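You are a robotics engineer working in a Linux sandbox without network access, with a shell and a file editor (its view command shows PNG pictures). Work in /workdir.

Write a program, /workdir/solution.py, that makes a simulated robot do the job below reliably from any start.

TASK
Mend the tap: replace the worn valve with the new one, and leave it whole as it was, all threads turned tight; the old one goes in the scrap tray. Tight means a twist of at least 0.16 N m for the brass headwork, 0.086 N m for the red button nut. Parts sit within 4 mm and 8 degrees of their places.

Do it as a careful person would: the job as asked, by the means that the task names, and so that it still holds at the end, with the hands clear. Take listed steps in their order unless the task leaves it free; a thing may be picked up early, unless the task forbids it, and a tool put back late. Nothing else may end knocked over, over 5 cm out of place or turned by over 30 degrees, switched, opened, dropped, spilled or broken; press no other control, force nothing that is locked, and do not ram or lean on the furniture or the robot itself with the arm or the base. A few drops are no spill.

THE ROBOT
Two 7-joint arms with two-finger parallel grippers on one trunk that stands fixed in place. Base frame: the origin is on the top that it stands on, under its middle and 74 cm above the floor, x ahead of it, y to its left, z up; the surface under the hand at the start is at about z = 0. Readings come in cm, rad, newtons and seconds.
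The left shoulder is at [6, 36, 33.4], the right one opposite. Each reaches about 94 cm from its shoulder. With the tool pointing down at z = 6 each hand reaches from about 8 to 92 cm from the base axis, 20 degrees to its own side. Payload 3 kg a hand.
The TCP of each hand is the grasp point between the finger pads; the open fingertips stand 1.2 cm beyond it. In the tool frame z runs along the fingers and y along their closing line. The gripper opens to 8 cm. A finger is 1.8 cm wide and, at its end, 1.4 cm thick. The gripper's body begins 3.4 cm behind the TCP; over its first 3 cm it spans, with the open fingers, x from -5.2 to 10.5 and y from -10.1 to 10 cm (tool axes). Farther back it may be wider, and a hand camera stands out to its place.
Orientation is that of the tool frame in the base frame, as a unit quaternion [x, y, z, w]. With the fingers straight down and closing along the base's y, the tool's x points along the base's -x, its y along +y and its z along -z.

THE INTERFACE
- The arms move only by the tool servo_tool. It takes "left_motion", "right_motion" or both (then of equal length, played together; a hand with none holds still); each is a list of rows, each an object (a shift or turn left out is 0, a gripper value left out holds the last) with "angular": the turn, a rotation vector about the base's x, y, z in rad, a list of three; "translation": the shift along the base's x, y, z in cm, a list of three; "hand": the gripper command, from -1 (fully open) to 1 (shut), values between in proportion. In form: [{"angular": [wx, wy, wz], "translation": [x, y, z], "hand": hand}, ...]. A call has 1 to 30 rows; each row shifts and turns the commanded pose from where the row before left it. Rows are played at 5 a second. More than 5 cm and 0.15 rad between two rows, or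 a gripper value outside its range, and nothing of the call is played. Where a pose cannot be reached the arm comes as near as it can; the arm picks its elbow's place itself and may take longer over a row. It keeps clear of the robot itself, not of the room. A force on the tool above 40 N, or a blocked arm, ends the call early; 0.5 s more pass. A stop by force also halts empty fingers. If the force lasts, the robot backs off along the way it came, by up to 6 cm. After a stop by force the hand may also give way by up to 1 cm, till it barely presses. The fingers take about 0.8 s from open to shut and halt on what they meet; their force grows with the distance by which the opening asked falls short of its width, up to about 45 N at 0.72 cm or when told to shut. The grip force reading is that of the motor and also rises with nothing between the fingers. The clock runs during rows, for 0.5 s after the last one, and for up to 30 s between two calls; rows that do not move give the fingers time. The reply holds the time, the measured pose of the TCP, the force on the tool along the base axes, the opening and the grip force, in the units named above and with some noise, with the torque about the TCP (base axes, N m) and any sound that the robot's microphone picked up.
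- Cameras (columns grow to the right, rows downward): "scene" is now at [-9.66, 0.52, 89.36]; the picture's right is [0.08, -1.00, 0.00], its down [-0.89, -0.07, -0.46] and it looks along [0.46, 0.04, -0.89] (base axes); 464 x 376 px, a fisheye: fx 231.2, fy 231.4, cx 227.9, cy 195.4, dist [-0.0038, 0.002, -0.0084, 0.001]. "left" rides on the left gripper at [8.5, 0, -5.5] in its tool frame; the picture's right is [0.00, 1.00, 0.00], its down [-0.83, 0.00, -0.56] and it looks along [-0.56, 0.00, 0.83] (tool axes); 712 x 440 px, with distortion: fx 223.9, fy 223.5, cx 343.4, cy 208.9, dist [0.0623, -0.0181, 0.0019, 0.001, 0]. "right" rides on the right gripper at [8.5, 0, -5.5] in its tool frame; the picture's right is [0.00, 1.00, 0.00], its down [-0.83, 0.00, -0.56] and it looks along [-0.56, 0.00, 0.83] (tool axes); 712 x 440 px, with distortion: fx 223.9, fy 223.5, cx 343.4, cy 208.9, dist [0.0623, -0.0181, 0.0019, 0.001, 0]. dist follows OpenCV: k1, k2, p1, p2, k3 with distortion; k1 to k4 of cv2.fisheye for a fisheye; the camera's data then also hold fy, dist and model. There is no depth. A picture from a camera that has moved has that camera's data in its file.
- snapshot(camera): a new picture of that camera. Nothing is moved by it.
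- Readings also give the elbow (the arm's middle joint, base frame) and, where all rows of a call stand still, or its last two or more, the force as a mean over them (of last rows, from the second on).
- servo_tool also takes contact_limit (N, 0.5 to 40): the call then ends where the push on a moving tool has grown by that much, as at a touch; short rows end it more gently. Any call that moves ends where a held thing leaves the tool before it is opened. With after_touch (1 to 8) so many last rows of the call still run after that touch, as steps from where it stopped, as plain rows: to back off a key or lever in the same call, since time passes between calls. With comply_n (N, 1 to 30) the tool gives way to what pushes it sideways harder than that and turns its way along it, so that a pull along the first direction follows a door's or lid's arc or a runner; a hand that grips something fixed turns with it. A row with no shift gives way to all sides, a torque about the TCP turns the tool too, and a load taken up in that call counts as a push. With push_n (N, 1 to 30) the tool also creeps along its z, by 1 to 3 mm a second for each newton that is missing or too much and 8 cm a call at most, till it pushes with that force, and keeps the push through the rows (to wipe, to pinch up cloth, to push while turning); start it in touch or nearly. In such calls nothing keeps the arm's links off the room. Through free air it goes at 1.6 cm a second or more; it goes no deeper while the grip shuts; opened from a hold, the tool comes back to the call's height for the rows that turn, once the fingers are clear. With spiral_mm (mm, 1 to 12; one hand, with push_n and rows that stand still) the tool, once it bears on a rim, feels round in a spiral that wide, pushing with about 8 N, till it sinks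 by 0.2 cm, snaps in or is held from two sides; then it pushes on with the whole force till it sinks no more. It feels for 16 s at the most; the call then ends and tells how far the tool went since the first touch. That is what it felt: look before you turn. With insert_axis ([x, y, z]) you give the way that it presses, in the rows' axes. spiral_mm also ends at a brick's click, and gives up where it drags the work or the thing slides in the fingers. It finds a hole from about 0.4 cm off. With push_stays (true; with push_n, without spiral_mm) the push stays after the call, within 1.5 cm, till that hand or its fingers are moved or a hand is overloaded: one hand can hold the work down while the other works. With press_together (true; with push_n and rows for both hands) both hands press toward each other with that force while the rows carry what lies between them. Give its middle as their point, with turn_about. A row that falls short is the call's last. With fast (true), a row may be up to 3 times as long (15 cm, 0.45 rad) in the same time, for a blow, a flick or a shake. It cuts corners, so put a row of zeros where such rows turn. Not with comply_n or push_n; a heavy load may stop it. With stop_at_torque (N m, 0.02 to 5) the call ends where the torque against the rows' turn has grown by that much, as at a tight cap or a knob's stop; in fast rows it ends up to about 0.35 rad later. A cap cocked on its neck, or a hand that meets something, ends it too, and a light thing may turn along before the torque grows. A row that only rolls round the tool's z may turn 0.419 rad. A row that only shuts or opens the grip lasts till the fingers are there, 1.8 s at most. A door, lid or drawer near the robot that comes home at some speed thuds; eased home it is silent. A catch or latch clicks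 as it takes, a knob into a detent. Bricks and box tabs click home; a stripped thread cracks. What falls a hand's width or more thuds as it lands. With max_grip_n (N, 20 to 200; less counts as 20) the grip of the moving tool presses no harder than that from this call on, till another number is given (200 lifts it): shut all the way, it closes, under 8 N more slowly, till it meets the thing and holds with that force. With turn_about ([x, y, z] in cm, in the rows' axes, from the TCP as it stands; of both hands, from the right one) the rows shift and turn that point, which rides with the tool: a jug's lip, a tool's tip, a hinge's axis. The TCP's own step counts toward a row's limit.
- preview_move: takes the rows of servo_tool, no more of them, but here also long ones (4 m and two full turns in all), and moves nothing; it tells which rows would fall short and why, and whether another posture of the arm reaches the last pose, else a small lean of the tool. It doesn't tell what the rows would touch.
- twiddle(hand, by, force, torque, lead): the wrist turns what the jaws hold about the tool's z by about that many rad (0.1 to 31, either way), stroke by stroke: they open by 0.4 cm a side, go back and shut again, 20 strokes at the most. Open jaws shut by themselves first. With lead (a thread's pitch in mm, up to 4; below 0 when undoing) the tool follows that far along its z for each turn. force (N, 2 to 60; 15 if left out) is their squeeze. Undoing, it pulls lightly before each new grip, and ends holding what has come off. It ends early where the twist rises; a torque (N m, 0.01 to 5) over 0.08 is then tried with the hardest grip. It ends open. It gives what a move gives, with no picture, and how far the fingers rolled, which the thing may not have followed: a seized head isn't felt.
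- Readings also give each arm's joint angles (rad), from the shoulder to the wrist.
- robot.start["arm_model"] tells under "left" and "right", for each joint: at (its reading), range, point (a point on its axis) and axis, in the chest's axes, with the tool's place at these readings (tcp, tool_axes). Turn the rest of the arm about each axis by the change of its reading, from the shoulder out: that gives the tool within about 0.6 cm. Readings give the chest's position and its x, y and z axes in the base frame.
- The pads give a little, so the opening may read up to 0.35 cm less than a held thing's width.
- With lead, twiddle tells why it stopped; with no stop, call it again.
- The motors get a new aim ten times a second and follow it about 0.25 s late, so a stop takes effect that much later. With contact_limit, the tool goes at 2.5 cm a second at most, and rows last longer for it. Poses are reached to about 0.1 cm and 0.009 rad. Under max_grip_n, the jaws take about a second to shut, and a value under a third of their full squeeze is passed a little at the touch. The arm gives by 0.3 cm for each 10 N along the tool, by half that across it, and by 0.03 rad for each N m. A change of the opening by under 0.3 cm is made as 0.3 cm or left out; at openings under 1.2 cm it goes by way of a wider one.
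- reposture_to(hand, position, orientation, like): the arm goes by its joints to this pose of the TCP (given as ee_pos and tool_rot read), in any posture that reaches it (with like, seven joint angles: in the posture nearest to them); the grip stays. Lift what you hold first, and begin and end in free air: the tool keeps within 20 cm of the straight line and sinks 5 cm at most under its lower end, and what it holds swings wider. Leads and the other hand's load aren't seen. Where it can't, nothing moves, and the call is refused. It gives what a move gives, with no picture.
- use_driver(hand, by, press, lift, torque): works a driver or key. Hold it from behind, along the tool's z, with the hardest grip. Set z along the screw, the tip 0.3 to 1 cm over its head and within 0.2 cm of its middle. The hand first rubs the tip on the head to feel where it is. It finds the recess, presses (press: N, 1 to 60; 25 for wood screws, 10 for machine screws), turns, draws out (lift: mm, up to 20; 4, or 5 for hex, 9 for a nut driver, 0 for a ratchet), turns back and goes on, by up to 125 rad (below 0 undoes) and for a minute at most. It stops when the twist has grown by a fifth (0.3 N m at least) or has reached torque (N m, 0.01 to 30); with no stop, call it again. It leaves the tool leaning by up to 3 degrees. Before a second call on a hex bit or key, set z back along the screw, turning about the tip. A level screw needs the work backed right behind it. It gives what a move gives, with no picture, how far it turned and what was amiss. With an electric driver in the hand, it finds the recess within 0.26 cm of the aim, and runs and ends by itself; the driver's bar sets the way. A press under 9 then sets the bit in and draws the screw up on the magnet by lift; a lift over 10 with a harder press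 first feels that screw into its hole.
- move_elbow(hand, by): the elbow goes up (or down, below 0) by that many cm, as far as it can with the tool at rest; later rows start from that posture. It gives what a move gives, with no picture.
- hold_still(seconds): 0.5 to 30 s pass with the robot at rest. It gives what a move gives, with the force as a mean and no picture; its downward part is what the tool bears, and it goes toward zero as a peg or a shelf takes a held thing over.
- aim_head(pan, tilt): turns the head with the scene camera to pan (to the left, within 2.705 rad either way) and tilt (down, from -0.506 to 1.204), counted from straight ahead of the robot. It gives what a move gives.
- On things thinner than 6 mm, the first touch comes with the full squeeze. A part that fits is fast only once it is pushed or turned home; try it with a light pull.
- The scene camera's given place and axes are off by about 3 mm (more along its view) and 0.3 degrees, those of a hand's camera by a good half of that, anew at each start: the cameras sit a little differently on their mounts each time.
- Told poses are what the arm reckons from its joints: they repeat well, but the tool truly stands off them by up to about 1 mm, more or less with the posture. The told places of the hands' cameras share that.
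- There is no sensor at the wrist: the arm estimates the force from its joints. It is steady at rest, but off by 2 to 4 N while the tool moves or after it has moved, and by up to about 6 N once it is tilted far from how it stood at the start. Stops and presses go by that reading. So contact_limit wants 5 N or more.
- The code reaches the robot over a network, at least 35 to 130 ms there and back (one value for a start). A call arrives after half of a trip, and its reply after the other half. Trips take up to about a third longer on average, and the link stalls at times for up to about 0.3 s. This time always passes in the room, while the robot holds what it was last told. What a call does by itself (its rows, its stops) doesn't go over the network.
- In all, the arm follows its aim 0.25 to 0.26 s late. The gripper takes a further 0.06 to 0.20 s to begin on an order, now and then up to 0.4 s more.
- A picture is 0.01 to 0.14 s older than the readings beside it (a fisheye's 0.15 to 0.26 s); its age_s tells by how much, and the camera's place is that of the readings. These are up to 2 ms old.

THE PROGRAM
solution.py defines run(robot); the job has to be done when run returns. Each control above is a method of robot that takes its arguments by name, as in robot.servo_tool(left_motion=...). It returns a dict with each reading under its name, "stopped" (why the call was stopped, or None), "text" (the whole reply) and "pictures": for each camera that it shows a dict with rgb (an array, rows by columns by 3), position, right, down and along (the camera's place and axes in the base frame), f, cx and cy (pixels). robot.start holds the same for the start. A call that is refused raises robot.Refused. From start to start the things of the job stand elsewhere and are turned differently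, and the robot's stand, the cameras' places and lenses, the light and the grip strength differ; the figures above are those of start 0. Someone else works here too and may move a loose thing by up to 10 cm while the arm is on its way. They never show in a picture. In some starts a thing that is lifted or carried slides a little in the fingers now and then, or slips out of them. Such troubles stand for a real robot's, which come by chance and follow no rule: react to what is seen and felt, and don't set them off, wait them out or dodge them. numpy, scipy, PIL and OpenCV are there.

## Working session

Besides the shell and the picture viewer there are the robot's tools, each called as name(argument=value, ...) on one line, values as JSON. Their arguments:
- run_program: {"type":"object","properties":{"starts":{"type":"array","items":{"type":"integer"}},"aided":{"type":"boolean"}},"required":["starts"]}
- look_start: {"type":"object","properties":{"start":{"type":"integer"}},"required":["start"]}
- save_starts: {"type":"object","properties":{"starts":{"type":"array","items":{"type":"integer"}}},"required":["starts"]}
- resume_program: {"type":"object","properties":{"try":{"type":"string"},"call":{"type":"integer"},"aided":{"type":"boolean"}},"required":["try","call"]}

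Start 0 reads:
t: 0.0
left_ee_pos: [47.76, 32.34, 39.93]
left_tool_rot: [0.0, 1.0, 0.0, 0.0]
left_wrist_force: [0.0, -0.2, 0.1]
left_ft_torque: [0.02, 0.02, -0.01]
left_grip_width: 8.0
left_grip_force: 0.2
left_joint angles: [0.084, -0.435, 0.003, 2.342, 0.002, 1.236, 0.086]
left_elbow: [0.21, 36.5, 65.48]
right_ee_pos: [54.17, -14.26, 41.79]
right_tool_rot: [0.001, 1.0, 0.0, 0.0]
right_wrist_force: [0.0, 0.0, 0.0]
right_ft_torque: [-0.01, 0.0, 0.0]
right_grip_width: 8.0
right_grip_force: 0.0
right_joint angles: [0.333, -0.105, 0.087, 1.969, 0.01, 1.278, 0.419]
right_elbow: [10.41, -33.71, 65.71]
chest position: [-0.0, -0.01, 33.39]
chest axes: [[1.0, 0.0, 0.0], [0.0, 1.0, 0.0], [0.0, 0.0, 1.0]]
head pan, tilt: [0.082, 1.093]
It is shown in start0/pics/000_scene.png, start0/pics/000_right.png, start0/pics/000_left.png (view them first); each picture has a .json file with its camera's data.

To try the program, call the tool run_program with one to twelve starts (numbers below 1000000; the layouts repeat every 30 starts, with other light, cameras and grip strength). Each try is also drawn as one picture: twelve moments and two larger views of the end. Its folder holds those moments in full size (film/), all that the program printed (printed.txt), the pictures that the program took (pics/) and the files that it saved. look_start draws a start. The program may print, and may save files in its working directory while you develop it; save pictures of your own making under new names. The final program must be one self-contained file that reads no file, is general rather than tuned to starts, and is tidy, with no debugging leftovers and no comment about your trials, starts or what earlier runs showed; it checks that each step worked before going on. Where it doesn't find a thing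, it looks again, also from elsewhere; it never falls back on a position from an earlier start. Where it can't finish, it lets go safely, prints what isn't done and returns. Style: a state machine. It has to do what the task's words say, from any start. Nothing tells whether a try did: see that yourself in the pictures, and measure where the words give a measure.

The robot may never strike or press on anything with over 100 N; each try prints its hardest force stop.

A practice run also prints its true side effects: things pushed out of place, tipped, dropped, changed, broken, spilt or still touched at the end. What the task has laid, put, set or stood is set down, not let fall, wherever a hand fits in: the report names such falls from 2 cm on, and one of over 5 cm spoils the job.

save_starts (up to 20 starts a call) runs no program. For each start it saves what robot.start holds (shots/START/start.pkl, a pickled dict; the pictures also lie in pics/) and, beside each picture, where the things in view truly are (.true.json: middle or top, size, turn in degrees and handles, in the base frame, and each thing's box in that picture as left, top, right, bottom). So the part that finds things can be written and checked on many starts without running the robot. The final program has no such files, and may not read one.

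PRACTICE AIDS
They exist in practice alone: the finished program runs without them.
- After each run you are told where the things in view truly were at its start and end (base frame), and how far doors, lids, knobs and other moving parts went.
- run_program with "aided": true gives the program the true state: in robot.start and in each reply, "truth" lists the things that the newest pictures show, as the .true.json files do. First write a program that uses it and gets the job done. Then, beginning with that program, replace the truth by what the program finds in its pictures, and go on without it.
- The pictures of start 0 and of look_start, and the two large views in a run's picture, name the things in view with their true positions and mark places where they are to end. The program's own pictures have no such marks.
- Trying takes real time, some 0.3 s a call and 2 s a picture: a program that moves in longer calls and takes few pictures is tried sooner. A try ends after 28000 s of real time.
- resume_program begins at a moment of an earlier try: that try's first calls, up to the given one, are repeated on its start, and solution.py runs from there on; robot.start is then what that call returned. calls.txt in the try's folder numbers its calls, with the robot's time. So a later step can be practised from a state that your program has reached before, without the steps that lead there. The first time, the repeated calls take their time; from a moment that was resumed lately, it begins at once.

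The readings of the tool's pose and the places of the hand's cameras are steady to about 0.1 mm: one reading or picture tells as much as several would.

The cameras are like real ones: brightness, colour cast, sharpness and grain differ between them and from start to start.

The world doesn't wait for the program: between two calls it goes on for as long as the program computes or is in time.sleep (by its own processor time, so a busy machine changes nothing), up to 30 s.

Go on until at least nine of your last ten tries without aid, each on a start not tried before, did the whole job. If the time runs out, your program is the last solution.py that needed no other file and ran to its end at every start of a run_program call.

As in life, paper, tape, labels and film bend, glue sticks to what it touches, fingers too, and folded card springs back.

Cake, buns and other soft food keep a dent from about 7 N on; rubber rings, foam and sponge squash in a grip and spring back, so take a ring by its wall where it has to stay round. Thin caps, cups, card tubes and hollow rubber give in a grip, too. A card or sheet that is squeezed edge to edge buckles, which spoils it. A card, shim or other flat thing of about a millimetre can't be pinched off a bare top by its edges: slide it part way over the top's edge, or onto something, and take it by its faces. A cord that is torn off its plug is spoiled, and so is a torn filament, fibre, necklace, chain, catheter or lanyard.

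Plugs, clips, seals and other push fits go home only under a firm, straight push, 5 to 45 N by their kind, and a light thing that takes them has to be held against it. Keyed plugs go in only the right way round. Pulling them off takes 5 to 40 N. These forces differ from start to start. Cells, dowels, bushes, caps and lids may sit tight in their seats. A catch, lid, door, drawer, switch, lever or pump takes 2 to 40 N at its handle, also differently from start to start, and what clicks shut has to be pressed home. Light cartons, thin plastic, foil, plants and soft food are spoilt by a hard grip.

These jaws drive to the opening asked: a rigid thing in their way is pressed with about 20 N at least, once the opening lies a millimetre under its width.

```bash
cd /workdir; ls -laR . | head -50; cat start0/pics/*.json; nproc; free -g; python3 -c "import cv2, scipy, numpy; print(cv2.__version__, scipy.__version__, numpy.__version__)"
```

```text
.:
total 16
drwxr-xr-x  4 agent agent 4096 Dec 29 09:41 .
drwxr-xr-x 22 root  root  4096 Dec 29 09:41 ..
drwxr-xr-x  2 agent agent 4096 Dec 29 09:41 pics
drwxr-xr-x  3 agent agent 4096 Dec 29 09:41 start0

./pics:
total 8
drwxr-xr-x 2 agent agent 4096 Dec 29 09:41 .
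drwxr-xr-x 4 agent agent 4096 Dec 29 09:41 ..

./start0:
total 12
drwxr-xr-x 3 agent agent 4096 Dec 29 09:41 .
drwxr-xr-x 4 agent agent 4096 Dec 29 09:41 ..
drwxr-xr-x 2 agent agent 4096 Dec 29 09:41 pics

./start0/pics:
total 1136
drwxr-xr-x 2 agent agent   4096 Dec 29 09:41 .
drwxr-xr-x 3 agent agent   4096 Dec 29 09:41 ..
-rw-r--r-- 1 agent agent    268 Jan  1  1970 000_left.json
-rw-r--r-- 1 agent agent 465677 Jan  1  1970 000_left.png
-rw-r--r-- 1 agent agent    271 Jan  1  1970 000_right.json
-rw-r--r-- 1 agent agent 441368 Jan  1  1970 000_right.png
-rw-r--r-- 1 agent agent    268 Jan  1  1970 000_scene.json
-rw-r--r-- 1 agent agent 232766 Jan  1  1970 000_scene.png
{"position": [39.23, 32.4, 45.4], "right": [-0.0001, 1.0, -0.001], "down": [0.8276, 0.0006, 0.5612], "along": [0.5612, -0.0007, -0.8276], "f": 223.9, "cx": 343.4, "cy": 208.9, "fy": 223.5, "dist": [0.0623, -0.0181, 0.0019, 0.001, 0], "model": "radial", "age_s": 0.066}{"position": [45.71, -14.27, 47.26], "right": [0.0021, 1.0, -0.0012], "down": [0.8272, -0.001, 0.5619], "along": [0.5619, -0.0021, -0.8272], "f": 223.9, "cx": 343.4, "cy": 208.9, "fy": 223.5, "dist": [0.0623, -0.0181, 0.0019, 0.001, 0], "model": "radial", "age_s": 0.081}{"position": [-9.66, 0.52, 89.36], "right": [0.0812, -0.9967, 0.0], "down": [-0.8852, -0.0721, -0.4596], "along": [0.4581, 0.0373, -0.8881], "f": 231.2, "cx": 227.9, "cy": 195.4, "fy": 231.4, "dist": [-0.0038, 0.002, -0.0084, 0.001], "model": "fisheye", "age_s": 0.21}2
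               total        used        free      shared  buff/cache   available
Mem:               3           0           3           0           0           3
Swap:              0           0           0
4.12.0 1.16.1 2.3.5
```

View /workdir/start0/pics/000_scene.png

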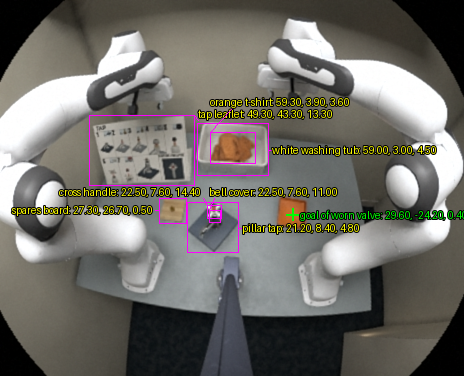

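View /workdir/start0/pics/000_right.png

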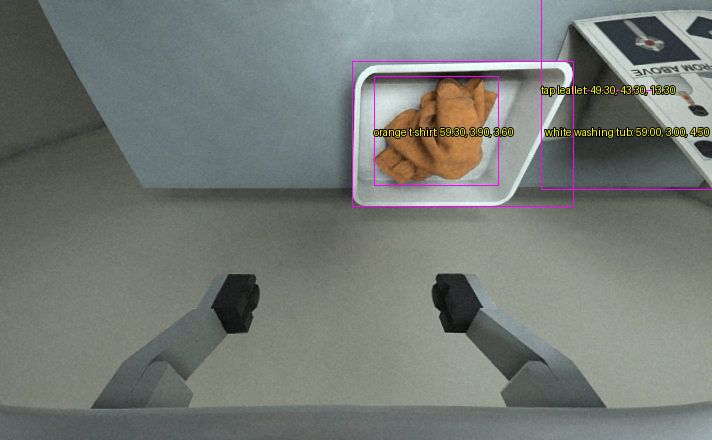

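View /workdir/start0/pics/000_left.png

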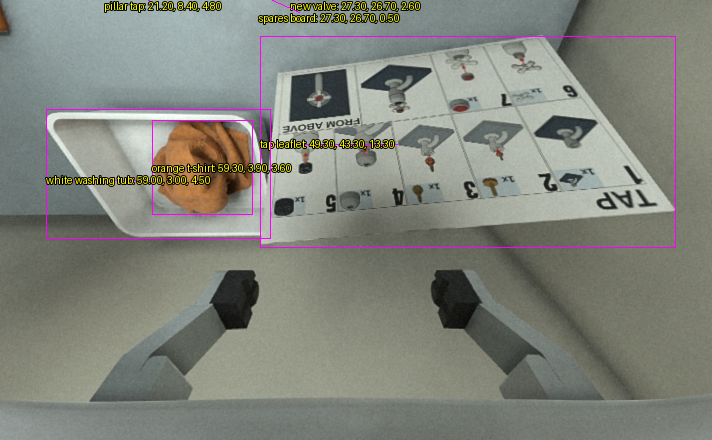

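save_starts(starts=[0,1,2,3,4,5,6,7,8,9,10,11,12,13,14,15,16,17,18,19])

```text
shots/0: start.pkl, pics/000_scene.true.json, pics/000_right.true.json, pics/000_left.true.json
shots/1: start.pkl, pics/000_scene.true.json, pics/000_right.true.json, pics/000_left.true.json
shots/2: start.pkl, pics/000_scene.true.json, pics/000_right.true.json, pics/000_left.true.json
shots/3: start.pkl, pics/000_scene.true.json, pics/000_right.true.json, pics/000_left.true.json
shots/4: start.pkl, pics/000_scene.true.json, pics/000_right.true.json, pics/000_left.true.json
shots/5: start.pkl, pics/000_scene.true.json, pics/000_right.true.json, pics/000_left.true.json
shots/6: start.pkl, pics/000_scene.true.json, pics/000_right.true.json, pics/000_left.true.json
shots/7: start.pkl, pics/000_scene.true.json, pics/000_right.true.json, pics/000_left.true.json
shots/8: start.pkl, pics/000_scene.true.json, pics/000_right.true.json, pics/000_left.true.json
shots/9: start.pkl, pics/000_scene.true.json, pics/000_right.true.json, pics/000_left.true.json
shots/10: start.pkl, pics/000_scene.true.json, pics/000_right.true.json, pics/000_left.true.json
shots/11: start.pkl, pics/000_scene.true.json, pics/000_right.true.json, pics/000_left.true.json
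shots/12: start.pkl, pics/000_scene.true.json, pics/000_right.true.json, pics/000_left.true.json
shots/13: start.pkl, pics/000_scene.true.json, pics/000_right.true.json, pics/000_left.true.json
shots/14: start.pkl, pics/000_scene.true.json, pics/000_right.true.json, pics/000_left.true.json
shots/15: start.pkl, pics/000_scene.true.json, pics/000_right.true.json, pics/000_left.true.json
shots/16: start.pkl, pics/000_scene.true.json, pics/000_right.true.json, pics/000_left.true.json
shots/17: start.pkl, pics/000_scene.true.json, pics/000_right.true.json, pics/000_left.true.json
shots/18: start.pkl, pics/000_scene.true.json, pics/000_right.true.json, pics/000_left.true.json
shots/19: start.pkl, pics/000_scene.true.json, pics/000_right.true.json, pics/000_left.true.json
```

```bash
cd /workdir; python3 -c "
from PIL import Image
im=Image.open('start0/pics/000_left.png').crop((250,20,690,260)).rotate(180).resize((1760,960),Image.LANCZOS); im.save('/tmp/leaf.png')"
```

```text
(no output)
```

View /tmp/leaf.png

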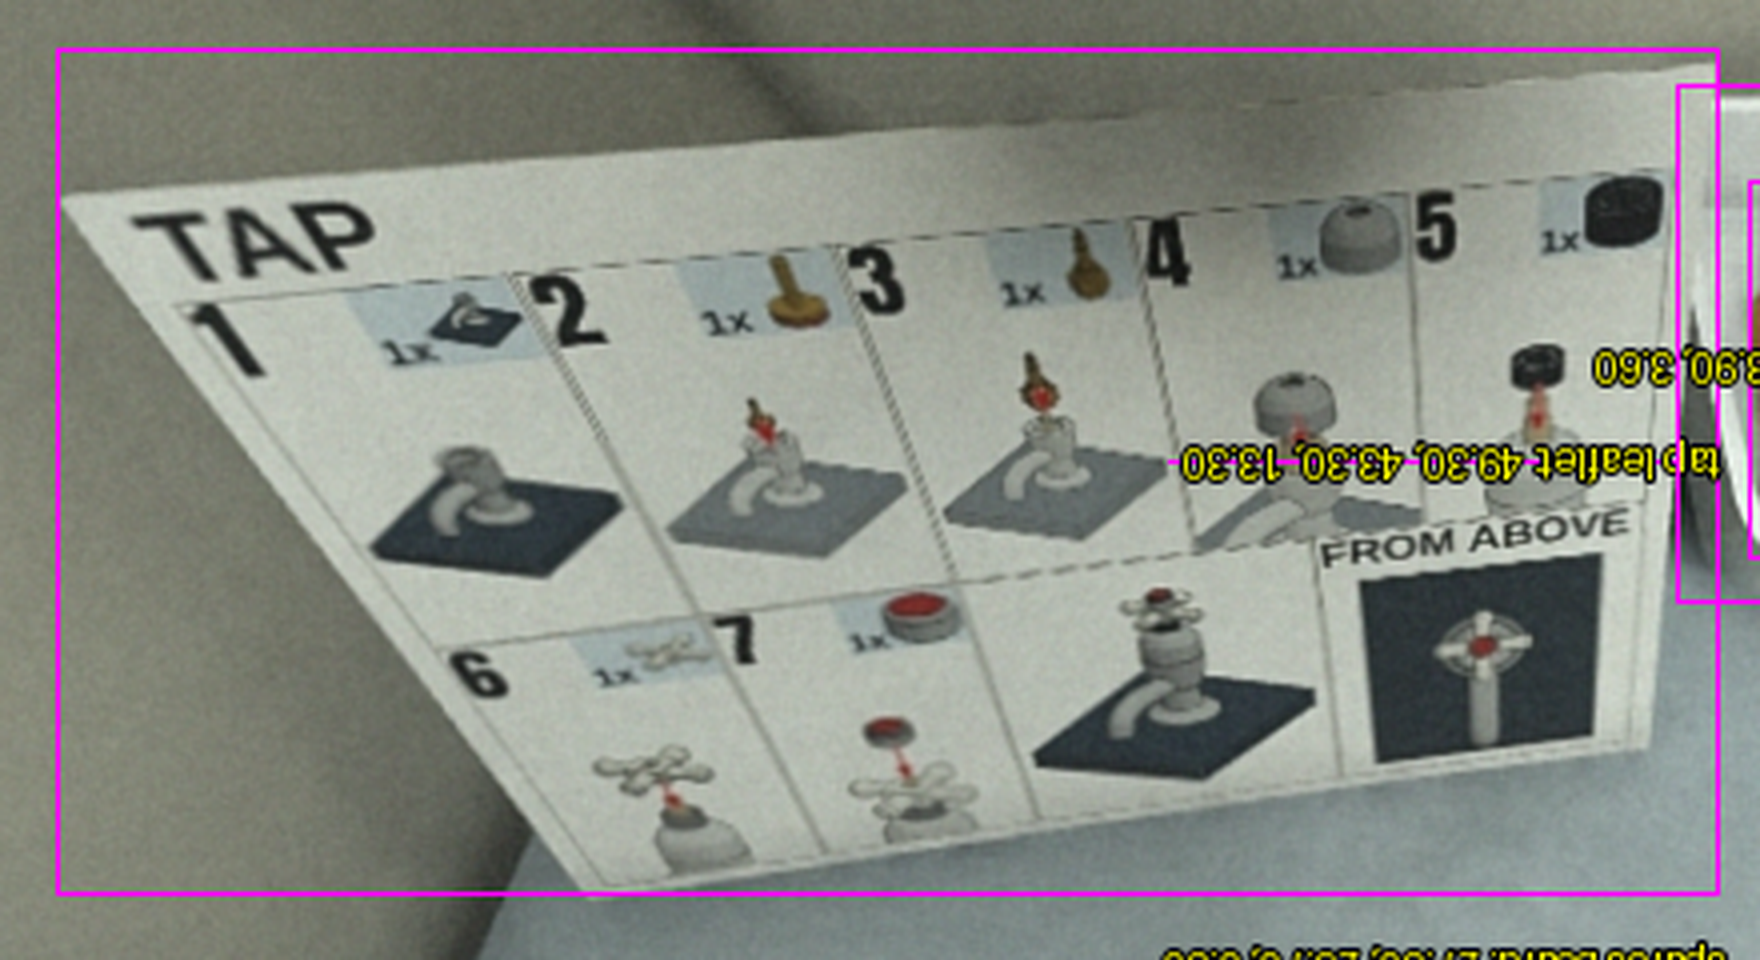

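```bash
cd /workdir; ls shots/0 shots/0/pics; python3 -c "
import json
for c in ['scene','left','right']:
    d=json.load(open(f'shots/0/pics/000_{c}.true.json'))
    print(c, type(d))
    if isinstance(d,dict):
        for k,v in d.items():
            if isinstance(v,list):
                for t in v: print('  ',t)
            else: print(k,v)
    else:
        for t in d: print('  ',t)
import pickle
s=pickle.load(open('shots/0/start.pkl','rb'))
for k,v in s.items():
    if k!='pictures': print(k,':',v)
print({k:{a:(b if a!='rgb' else b.shape) for a,b in v.items()} for k,v in s['pictures'].items()})
"
```

```text
shots/0:
pics
start.pkl

shots/0/pics:
000_left.json
000_left.png
000_left.true.json
000_right.json
000_right.png
000_right.true.json
000_scene.json
000_scene.png
000_scene.true.json
scene <class 'dict'>
time_s 0.0
   {'name': 'pillar tap', 'centre': [21.2, 8.4, 4.8], 'size': [14.0, 16.0, 9.5], 'yaw': -124.0, 'tilt': 0, 'foot_top_z': [0.0, 9.5], 'box': [187, 202, 238, 252]}
   {'name': 'new valve', 'centre': [27.3, 26.7, 2.6], 'size': [2.1, 2.1, 3.3], 'yaw': -92.0, 'tilt': 0, 'foot_top_z': [0.9, 4.2]}
   {'name': 'bell cover', 'centre': [22.5, 7.6, 11.0], 'size': [4.0, 4.2, 3.0], 'yaw': -124.0, 'tilt': 0, 'foot_top_z': [9.5, 12.5], 'box': [209, 210, 220, 222]}
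   {'name': 'cross handle', 'centre': [22.5, 7.6, 14.4], 'size': [5.8, 5.8, 1.3], 'yaw': -124.0, 'tilt': 0, 'foot_top_z': [13.7, 15.0], 'box': [207, 205, 221, 218]}
   {'name': 'scrap', 'top': [29.6, -24.2, 0.4], 'size': [11.4, 12.4], 'yaw': -96.0}
   {'name': 'tap leaflet', 'centre': [49.3, 43.3, 13.3], 'size': [42.0, 19.3, 26.5], 'yaw': -84.0, 'tilt': 0, 'foot_top_z': [0.0, 26.5], 'box': [89, 115, 194, 185]}
   {'name': 'orange t-shirt', 'centre': [59.3, 3.9, 3.6], 'corners': [[64.0, -7.8, 1.2], [69.3, 0.4, 0.6], [52.2, 13.9, 0.8], [49.2, 9.0, 0.8]], 'top_z': 11.5, 'own_corners': [[51.4, 3.5, 0.5], [58.6, 4.3, 0.5], [64.2, -5.9, 0.5], [53.8, 11.6, 0.5]], 'lies_open': 0.21, 'neck': [67.7, 1.6, 0.9], 'box': [210, 132, 255, 163]}
   {'name': 'white washing tub', 'centre': [59.0, 3.0, 4.5], 'size': [30.0, 23.0, 9.0], 'yaw': -90.0, 'tilt': 0, 'foot_top_z': [0.0, 9.0], 'box': [197, 123, 268, 175]}
   {'name': 'spares board', 'centre': [27.3, 26.7, 0.5], 'size': [10.0, 10.0, 0.9], 'yaw': -92.0, 'tilt': 0, 'foot_top_z': [0.0, 0.9], 'box': [159, 198, 186, 223]}
left <class 'dict'>
time_s 0.0
   {'name': 'pillar tap', 'centre': [21.2, 8.4, 4.8], 'size': [14.0, 16.0, 9.5], 'yaw': -124.0, 'tilt': 0, 'foot_top_z': [0.0, 9.5], 'box': [104, -70, 194, -16]}
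   {'name': 'new valve', 'centre': [27.3, 26.7, 2.6], 'size': [2.1, 2.1, 3.3], 'yaw': -92.0, 'tilt': 0, 'foot_top_z': [0.9, 4.2], 'box': [290, -70, 307, -52]}
   {'name': 'bell cover', 'centre': [22.5, 7.6, 11.0], 'size': [4.0, 4.2, 3.0], 'yaw': -124.0, 'tilt': 0, 'foot_top_z': [9.5, 12.5]}
   {'name': 'cross handle', 'centre': [22.5, 7.6, 14.4], 'size': [5.8, 5.8, 1.3], 'yaw': -124.0, 'tilt': 0, 'foot_top_z': [13.7, 15.0]}
   {'name': 'scrap', 'top': [29.6, -24.2, 0.4], 'size': [11.4, 12.4], 'yaw': -96.0}
   {'name': 'tap leaflet', 'centre': [49.3, 43.3, 13.3], 'size': [42.0, 19.3, 26.5], 'yaw': -84.0, 'tilt': 0, 'foot_top_z': [0.0, 26.5], 'box': [260, 36, 675, 247]}
   {'name': 'orange t-shirt', 'centre': [59.3, 3.9, 3.6], 'corners': [[64.0, -7.8, 1.2], [69.3, 0.4, 0.6], [52.2, 13.9, 0.8], [49.2, 9.0, 0.8]], 'top_z': 11.5, 'own_corners': [[51.4, 3.5, 0.5], [58.6, 4.3, 0.5], [64.2, -5.9, 0.5], [53.8, 11.6, 0.5]], 'lies_open': 0.21, 'neck': [67.7, 1.6, 0.9], 'box': [152, 120, 252, 214]}
   {'name': 'white washing tub', 'centre': [59.0, 3.0, 4.5], 'size': [30.0, 23.0, 9.0], 'yaw': -90.0, 'tilt': 0, 'foot_top_z': [0.0, 9.0], 'box': [46, 109, 270, 238]}
   {'name': 'spares board', 'centre': [27.3, 26.7, 0.5], 'size': [10.0, 10.0, 0.9], 'yaw': -92.0, 'tilt': 0, 'foot_top_z': [0.0, 0.9], 'box': [259, -71, 339, -6]}
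right <class 'dict'>
time_s 0.0
   {'name': 'pillar tap', 'centre': [21.2, 8.4, 4.8], 'size': [14.0, 16.0, 9.5], 'yaw': -124.0, 'tilt': 0, 'foot_top_z': [0.0, 9.5]}
   {'name': 'new valve', 'centre': [27.3, 26.7, 2.6], 'size': [2.1, 2.1, 3.3], 'yaw': -92.0, 'tilt': 0, 'foot_top_z': [0.9, 4.2]}
   {'name': 'bell cover', 'centre': [22.5, 7.6, 11.0], 'size': [4.0, 4.2, 3.0], 'yaw': -124.0, 'tilt': 0, 'foot_top_z': [9.5, 12.5]}
   {'name': 'cross handle', 'centre': [22.5, 7.6, 14.4], 'size': [5.8, 5.8, 1.3], 'yaw': -124.0, 'tilt': 0, 'foot_top_z': [13.7, 15.0]}
   {'name': 'scrap', 'top': [29.6, -24.2, 0.4], 'size': [11.4, 12.4], 'yaw': -96.0}
   {'name': 'tap leaflet', 'centre': [49.3, 43.3, 13.3], 'size': [42.0, 19.3, 26.5], 'yaw': -84.0, 'tilt': 0, 'foot_top_z': [0.0, 26.5], 'box': [541, -9, 769, 189]}
   {'name': 'orange t-shirt', 'centre': [59.3, 3.9, 3.6], 'corners': [[64.0, -7.8, 1.2], [69.3, 0.4, 0.6], [52.2, 13.9, 0.8], [49.2, 9.0, 0.8]], 'top_z': 11.5, 'own_corners': [[51.4, 3.5, 0.5], [58.6, 4.3, 0.5], [64.2, -5.9, 0.5], [53.8, 11.6, 0.5]], 'lies_open': 0.21, 'neck': [67.7, 1.6, 0.9], 'box': [374, 76, 498, 185]}
   {'name': 'white washing tub', 'centre': [59.0, 3.0, 4.5], 'size': [30.0, 23.0, 9.0], 'yaw': -90.0, 'tilt': 0, 'foot_top_z': [0.0, 9.0], 'box': [352, 61, 573, 206]}
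   {'name': 'spares board', 'centre': [27.3, 26.7, 0.5], 'size': [10.0, 10.0, 0.9], 'yaw': -92.0, 'tilt': 0, 'foot_top_z': [0.0, 0.9]}
stopped : None
text : t: 0.0
left_ee_pos: [47.76, 32.34, 39.93]
left_tool_rot: [0.0, 1.0, 0.0, 0.0]
left_wrist_force: [0.0, -0.2, 0.1]
left_ft_torque: [0.02, 0.02, -0.01]
left_grip_width: 8.0
left_grip_force: 0.2
left_joint angles: [0.084, -0.435, 0.003, 2.342, 0.002, 1.236, 0.086]
left_elbow: [0.21, 36.5, 65.48]
right_ee_pos: [54.17, -14.26, 41.79]
right_tool_rot: [0.001, 1.0, 0.0, 0.0]
right_wrist_force: [0.0, 0.0, 0.0]
right_ft_torque: [-0.01, 0.0, 0.0]
right_grip_width: 8.0
right_grip_force: 0.0
right_joint angles: [0.333, -0.105, 0.087, 1.969, 0.01, 1.278, 0.419]
right_elbow: [10.41, -33.71, 65.71]
chest position: [-0.0, -0.01, 33.39]
chest axes: [[1.0, 0.0, 0.0], [0.0, 1.0, 0.0], [0.0, 0.0, 1.0]]
head pan, tilt: [0.082, 1.093]
t : 0.0
left_ee_pos : [47.76, 32.34, 39.93]
left_tool_rot : [0.0, 1.0, 0.0, 0.0]
left_wrist_force : [0.0, -0.2, 0.1]
left_ft_torque : [0.02, 0.02, -0.01]
left_grip_width : 8.0
left_grip_force : 0.2
left_joint angles : [0.084, -0.435, 0.003, 2.342, 0.002, 1.236, 0.086]
left_elbow : [0.21, 36.5, 65.48]
right_ee_pos : [54.17, -14.26, 41.79]
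right_tool_rot : [0.001, 1.0, 0.0, 0.0]
right_wrist_force : [0.0, 0.0, 0.0]
right_ft_torque : [-0.01, 0.0, 0.0]
right_grip_width : 8.0
right_grip_force : 0.0
right_joint angles : [0.333, -0.105, 0.087, 1.969, 0.01, 1.278, 0.419]
right_elbow : [10.41, -33.71, 65.71]
chest position : [-0.0, -0.01, 33.39]
chest axes : [[1.0, 0.0, 0.0], [0.0, 1.0, 0.0], [0.0, 0.0, 1.0]]
head pan, tilt : [0.082, 1.093]
arm_model : {'left': {'at': [0.08325, -0.43546, 0.00349, 2.34293, 0.00122, 1.23482, 0.08622], 'range': [[-2.86234, 2.86234], [-1.72788, 1.72788], [-2.86234, 2.86234], [0.10472, 3.03687], [-2.86234, 2.86234], [-0.57596, 3.12414], [-3.64774, 2.07694]], 'point': [[6.0, 36.0, 0.0], [6.0, 36.0, 0.0], [-7.28, 37.11, 28.66], [0.17, 36.46, 32.13], [38.99, 33.1, 27.24], [38.99, 33.1, 27.24], [47.75, 32.35, 16.53]], 'axis': [[0.0, 0.0, -1.0], [0.0832, 0.9965, 0.0], [0.4203, -0.0351, -0.9067], [0.0864, 0.9963, 0.0015], [-0.9404, 0.0811, 0.3304], [0.086, 0.9963, 0.0003], [0.0007, -0.0004, 1.0]], 'slides': [False, False, False, False, False, False, False], 'tcp': [47.75, 32.35, 6.53], 'tool_axes': [[-1.0, -0.0001, 0.0008], [-0.0001, 1.0, 0.0004], [-0.0007, 0.0004, -1.0]]}, 'right': {'at': [0.33283, -0.10489, 0.08692, 1.96838, 0.0096, 1.27741, 0.4187], 'range': [[-2.86234, 2.86234], [-1.72788, 1.72788], [-2.86234, 2.86234], [0.10472, 3.03687], [-2.86234, 2.86234], [-0.57596, 3.12414], [-3.64774, 2.07694]], 'point': [[6.0, -36.0, 0.0], [6.0, -36.0, 0.0], [2.87, -37.08, 31.43], [10.36, -33.73, 32.29], [46.13, -17.82, 29.09], [46.13, -17.82, 29.09], [54.18, -14.25, 18.4]], 'axis': [[0.0, 0.0, 1.0], [-0.3268, 0.9451, 0.0], [-0.0989, -0.0342, 0.9945], [-0.4072, 0.9133, -0.0091], [0.8755, 0.3875, -0.2889], [-0.4047, 0.9145, 0.0001], [0.0002, 0.0002, -1.0]], 'slides': [False, False, False, False, False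, False, False], 'tcp': [54.18, -14.25, 8.4], 'tool_axes': [[-1.0, 0.0022, -0.0002], [0.0022, 1.0, 0.0002], [0.0002, 0.0002, -1.0]]}}
{'scene': {'position': array([-9.66,  0.52, 89.36]), 'right': array([ 0.0812, -0.9967,  0.    ]), 'down': array([-0.8852, -0.0721, -0.4596]), 'along': array([ 0.4581,  0.0373, -0.8881]), 'f': 231.2, 'cx': 227.9, 'cy': 195.4, 'fy': 231.4, 'dist': array([-0.0038,  0.002 , -0.0084,  0.001 ]), 'model': 'fisheye', 'age_s': 0.21, 'rgb': (376, 464, 3)}, 'right': {'position': array([ 45.71, -14.27,  47.26]), 'right': array([ 0.0021,  1.    , -0.0012]), 'down': array([ 0.8272, -0.001 ,  0.5619]), 'along': array([ 0.5619, -0.0021, -0.8272]), 'f': 223.9, 'cx': 343.4, 'cy': 208.9, 'fy': 223.5, 'dist': array([ 0.0623, -0.0181,  0.0019,  0.001 ,  0.    ]), 'model': 'radial', 'age_s': 0.081, 'rgb': (440, 712, 3)}, 'left': {'position': array([39.23, 32.4 , 45.4 ]), 'right': array([-1.e-04,  1.e+00, -1.e-03]), 'down': array([8.276e-01, 6.000e-04, 5.612e-01]), 'along': array([ 5.612e-01, -7.000e-04, -8.276e-01]), 'f': 223.9, 'cx': 343.4, 'cy': 208.9, 'fy': 223.5, 'dist': array([ 0.0623, -0.0181,  0.0019,  0.001 ,  0.    ]), 'model': 'radial', 'age_s': 0.066, 'rgb': (440, 712, 3)}}
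```

save_starts(starts=[20,21,22,23,24,25,26,27,28,29])

```text
shots/20: start.pkl, pics/000_scene.true.json, pics/000_right.true.json, pics/000_left.true.json
shots/21: start.pkl, pics/000_scene.true.json, pics/000_right.true.json, pics/000_left.true.json
shots/22: start.pkl, pics/000_scene.true.json, pics/000_right.true.json, pics/000_left.true.json
shots/23: start.pkl, pics/000_scene.true.json, pics/000_right.true.json, pics/000_left.true.json
shots/24: start.pkl, pics/000_scene.true.json, pics/000_right.true.json, pics/000_left.true.json
shots/25: start.pkl, pics/000_scene.true.json, pics/000_right.true.json, pics/000_left.true.json
shots/26: start.pkl, pics/000_scene.true.json, pics/000_right.true.json, pics/000_left.true.json
shots/27: start.pkl, pics/000_scene.true.json, pics/000_right.true.json, pics/000_left.true.json
shots/28: start.pkl, pics/000_scene.true.json, pics/000_right.true.json, pics/000_left.true.json
shots/29: start.pkl, pics/000_scene.true.json, pics/000_right.true.json, pics/000_left.true.json
```

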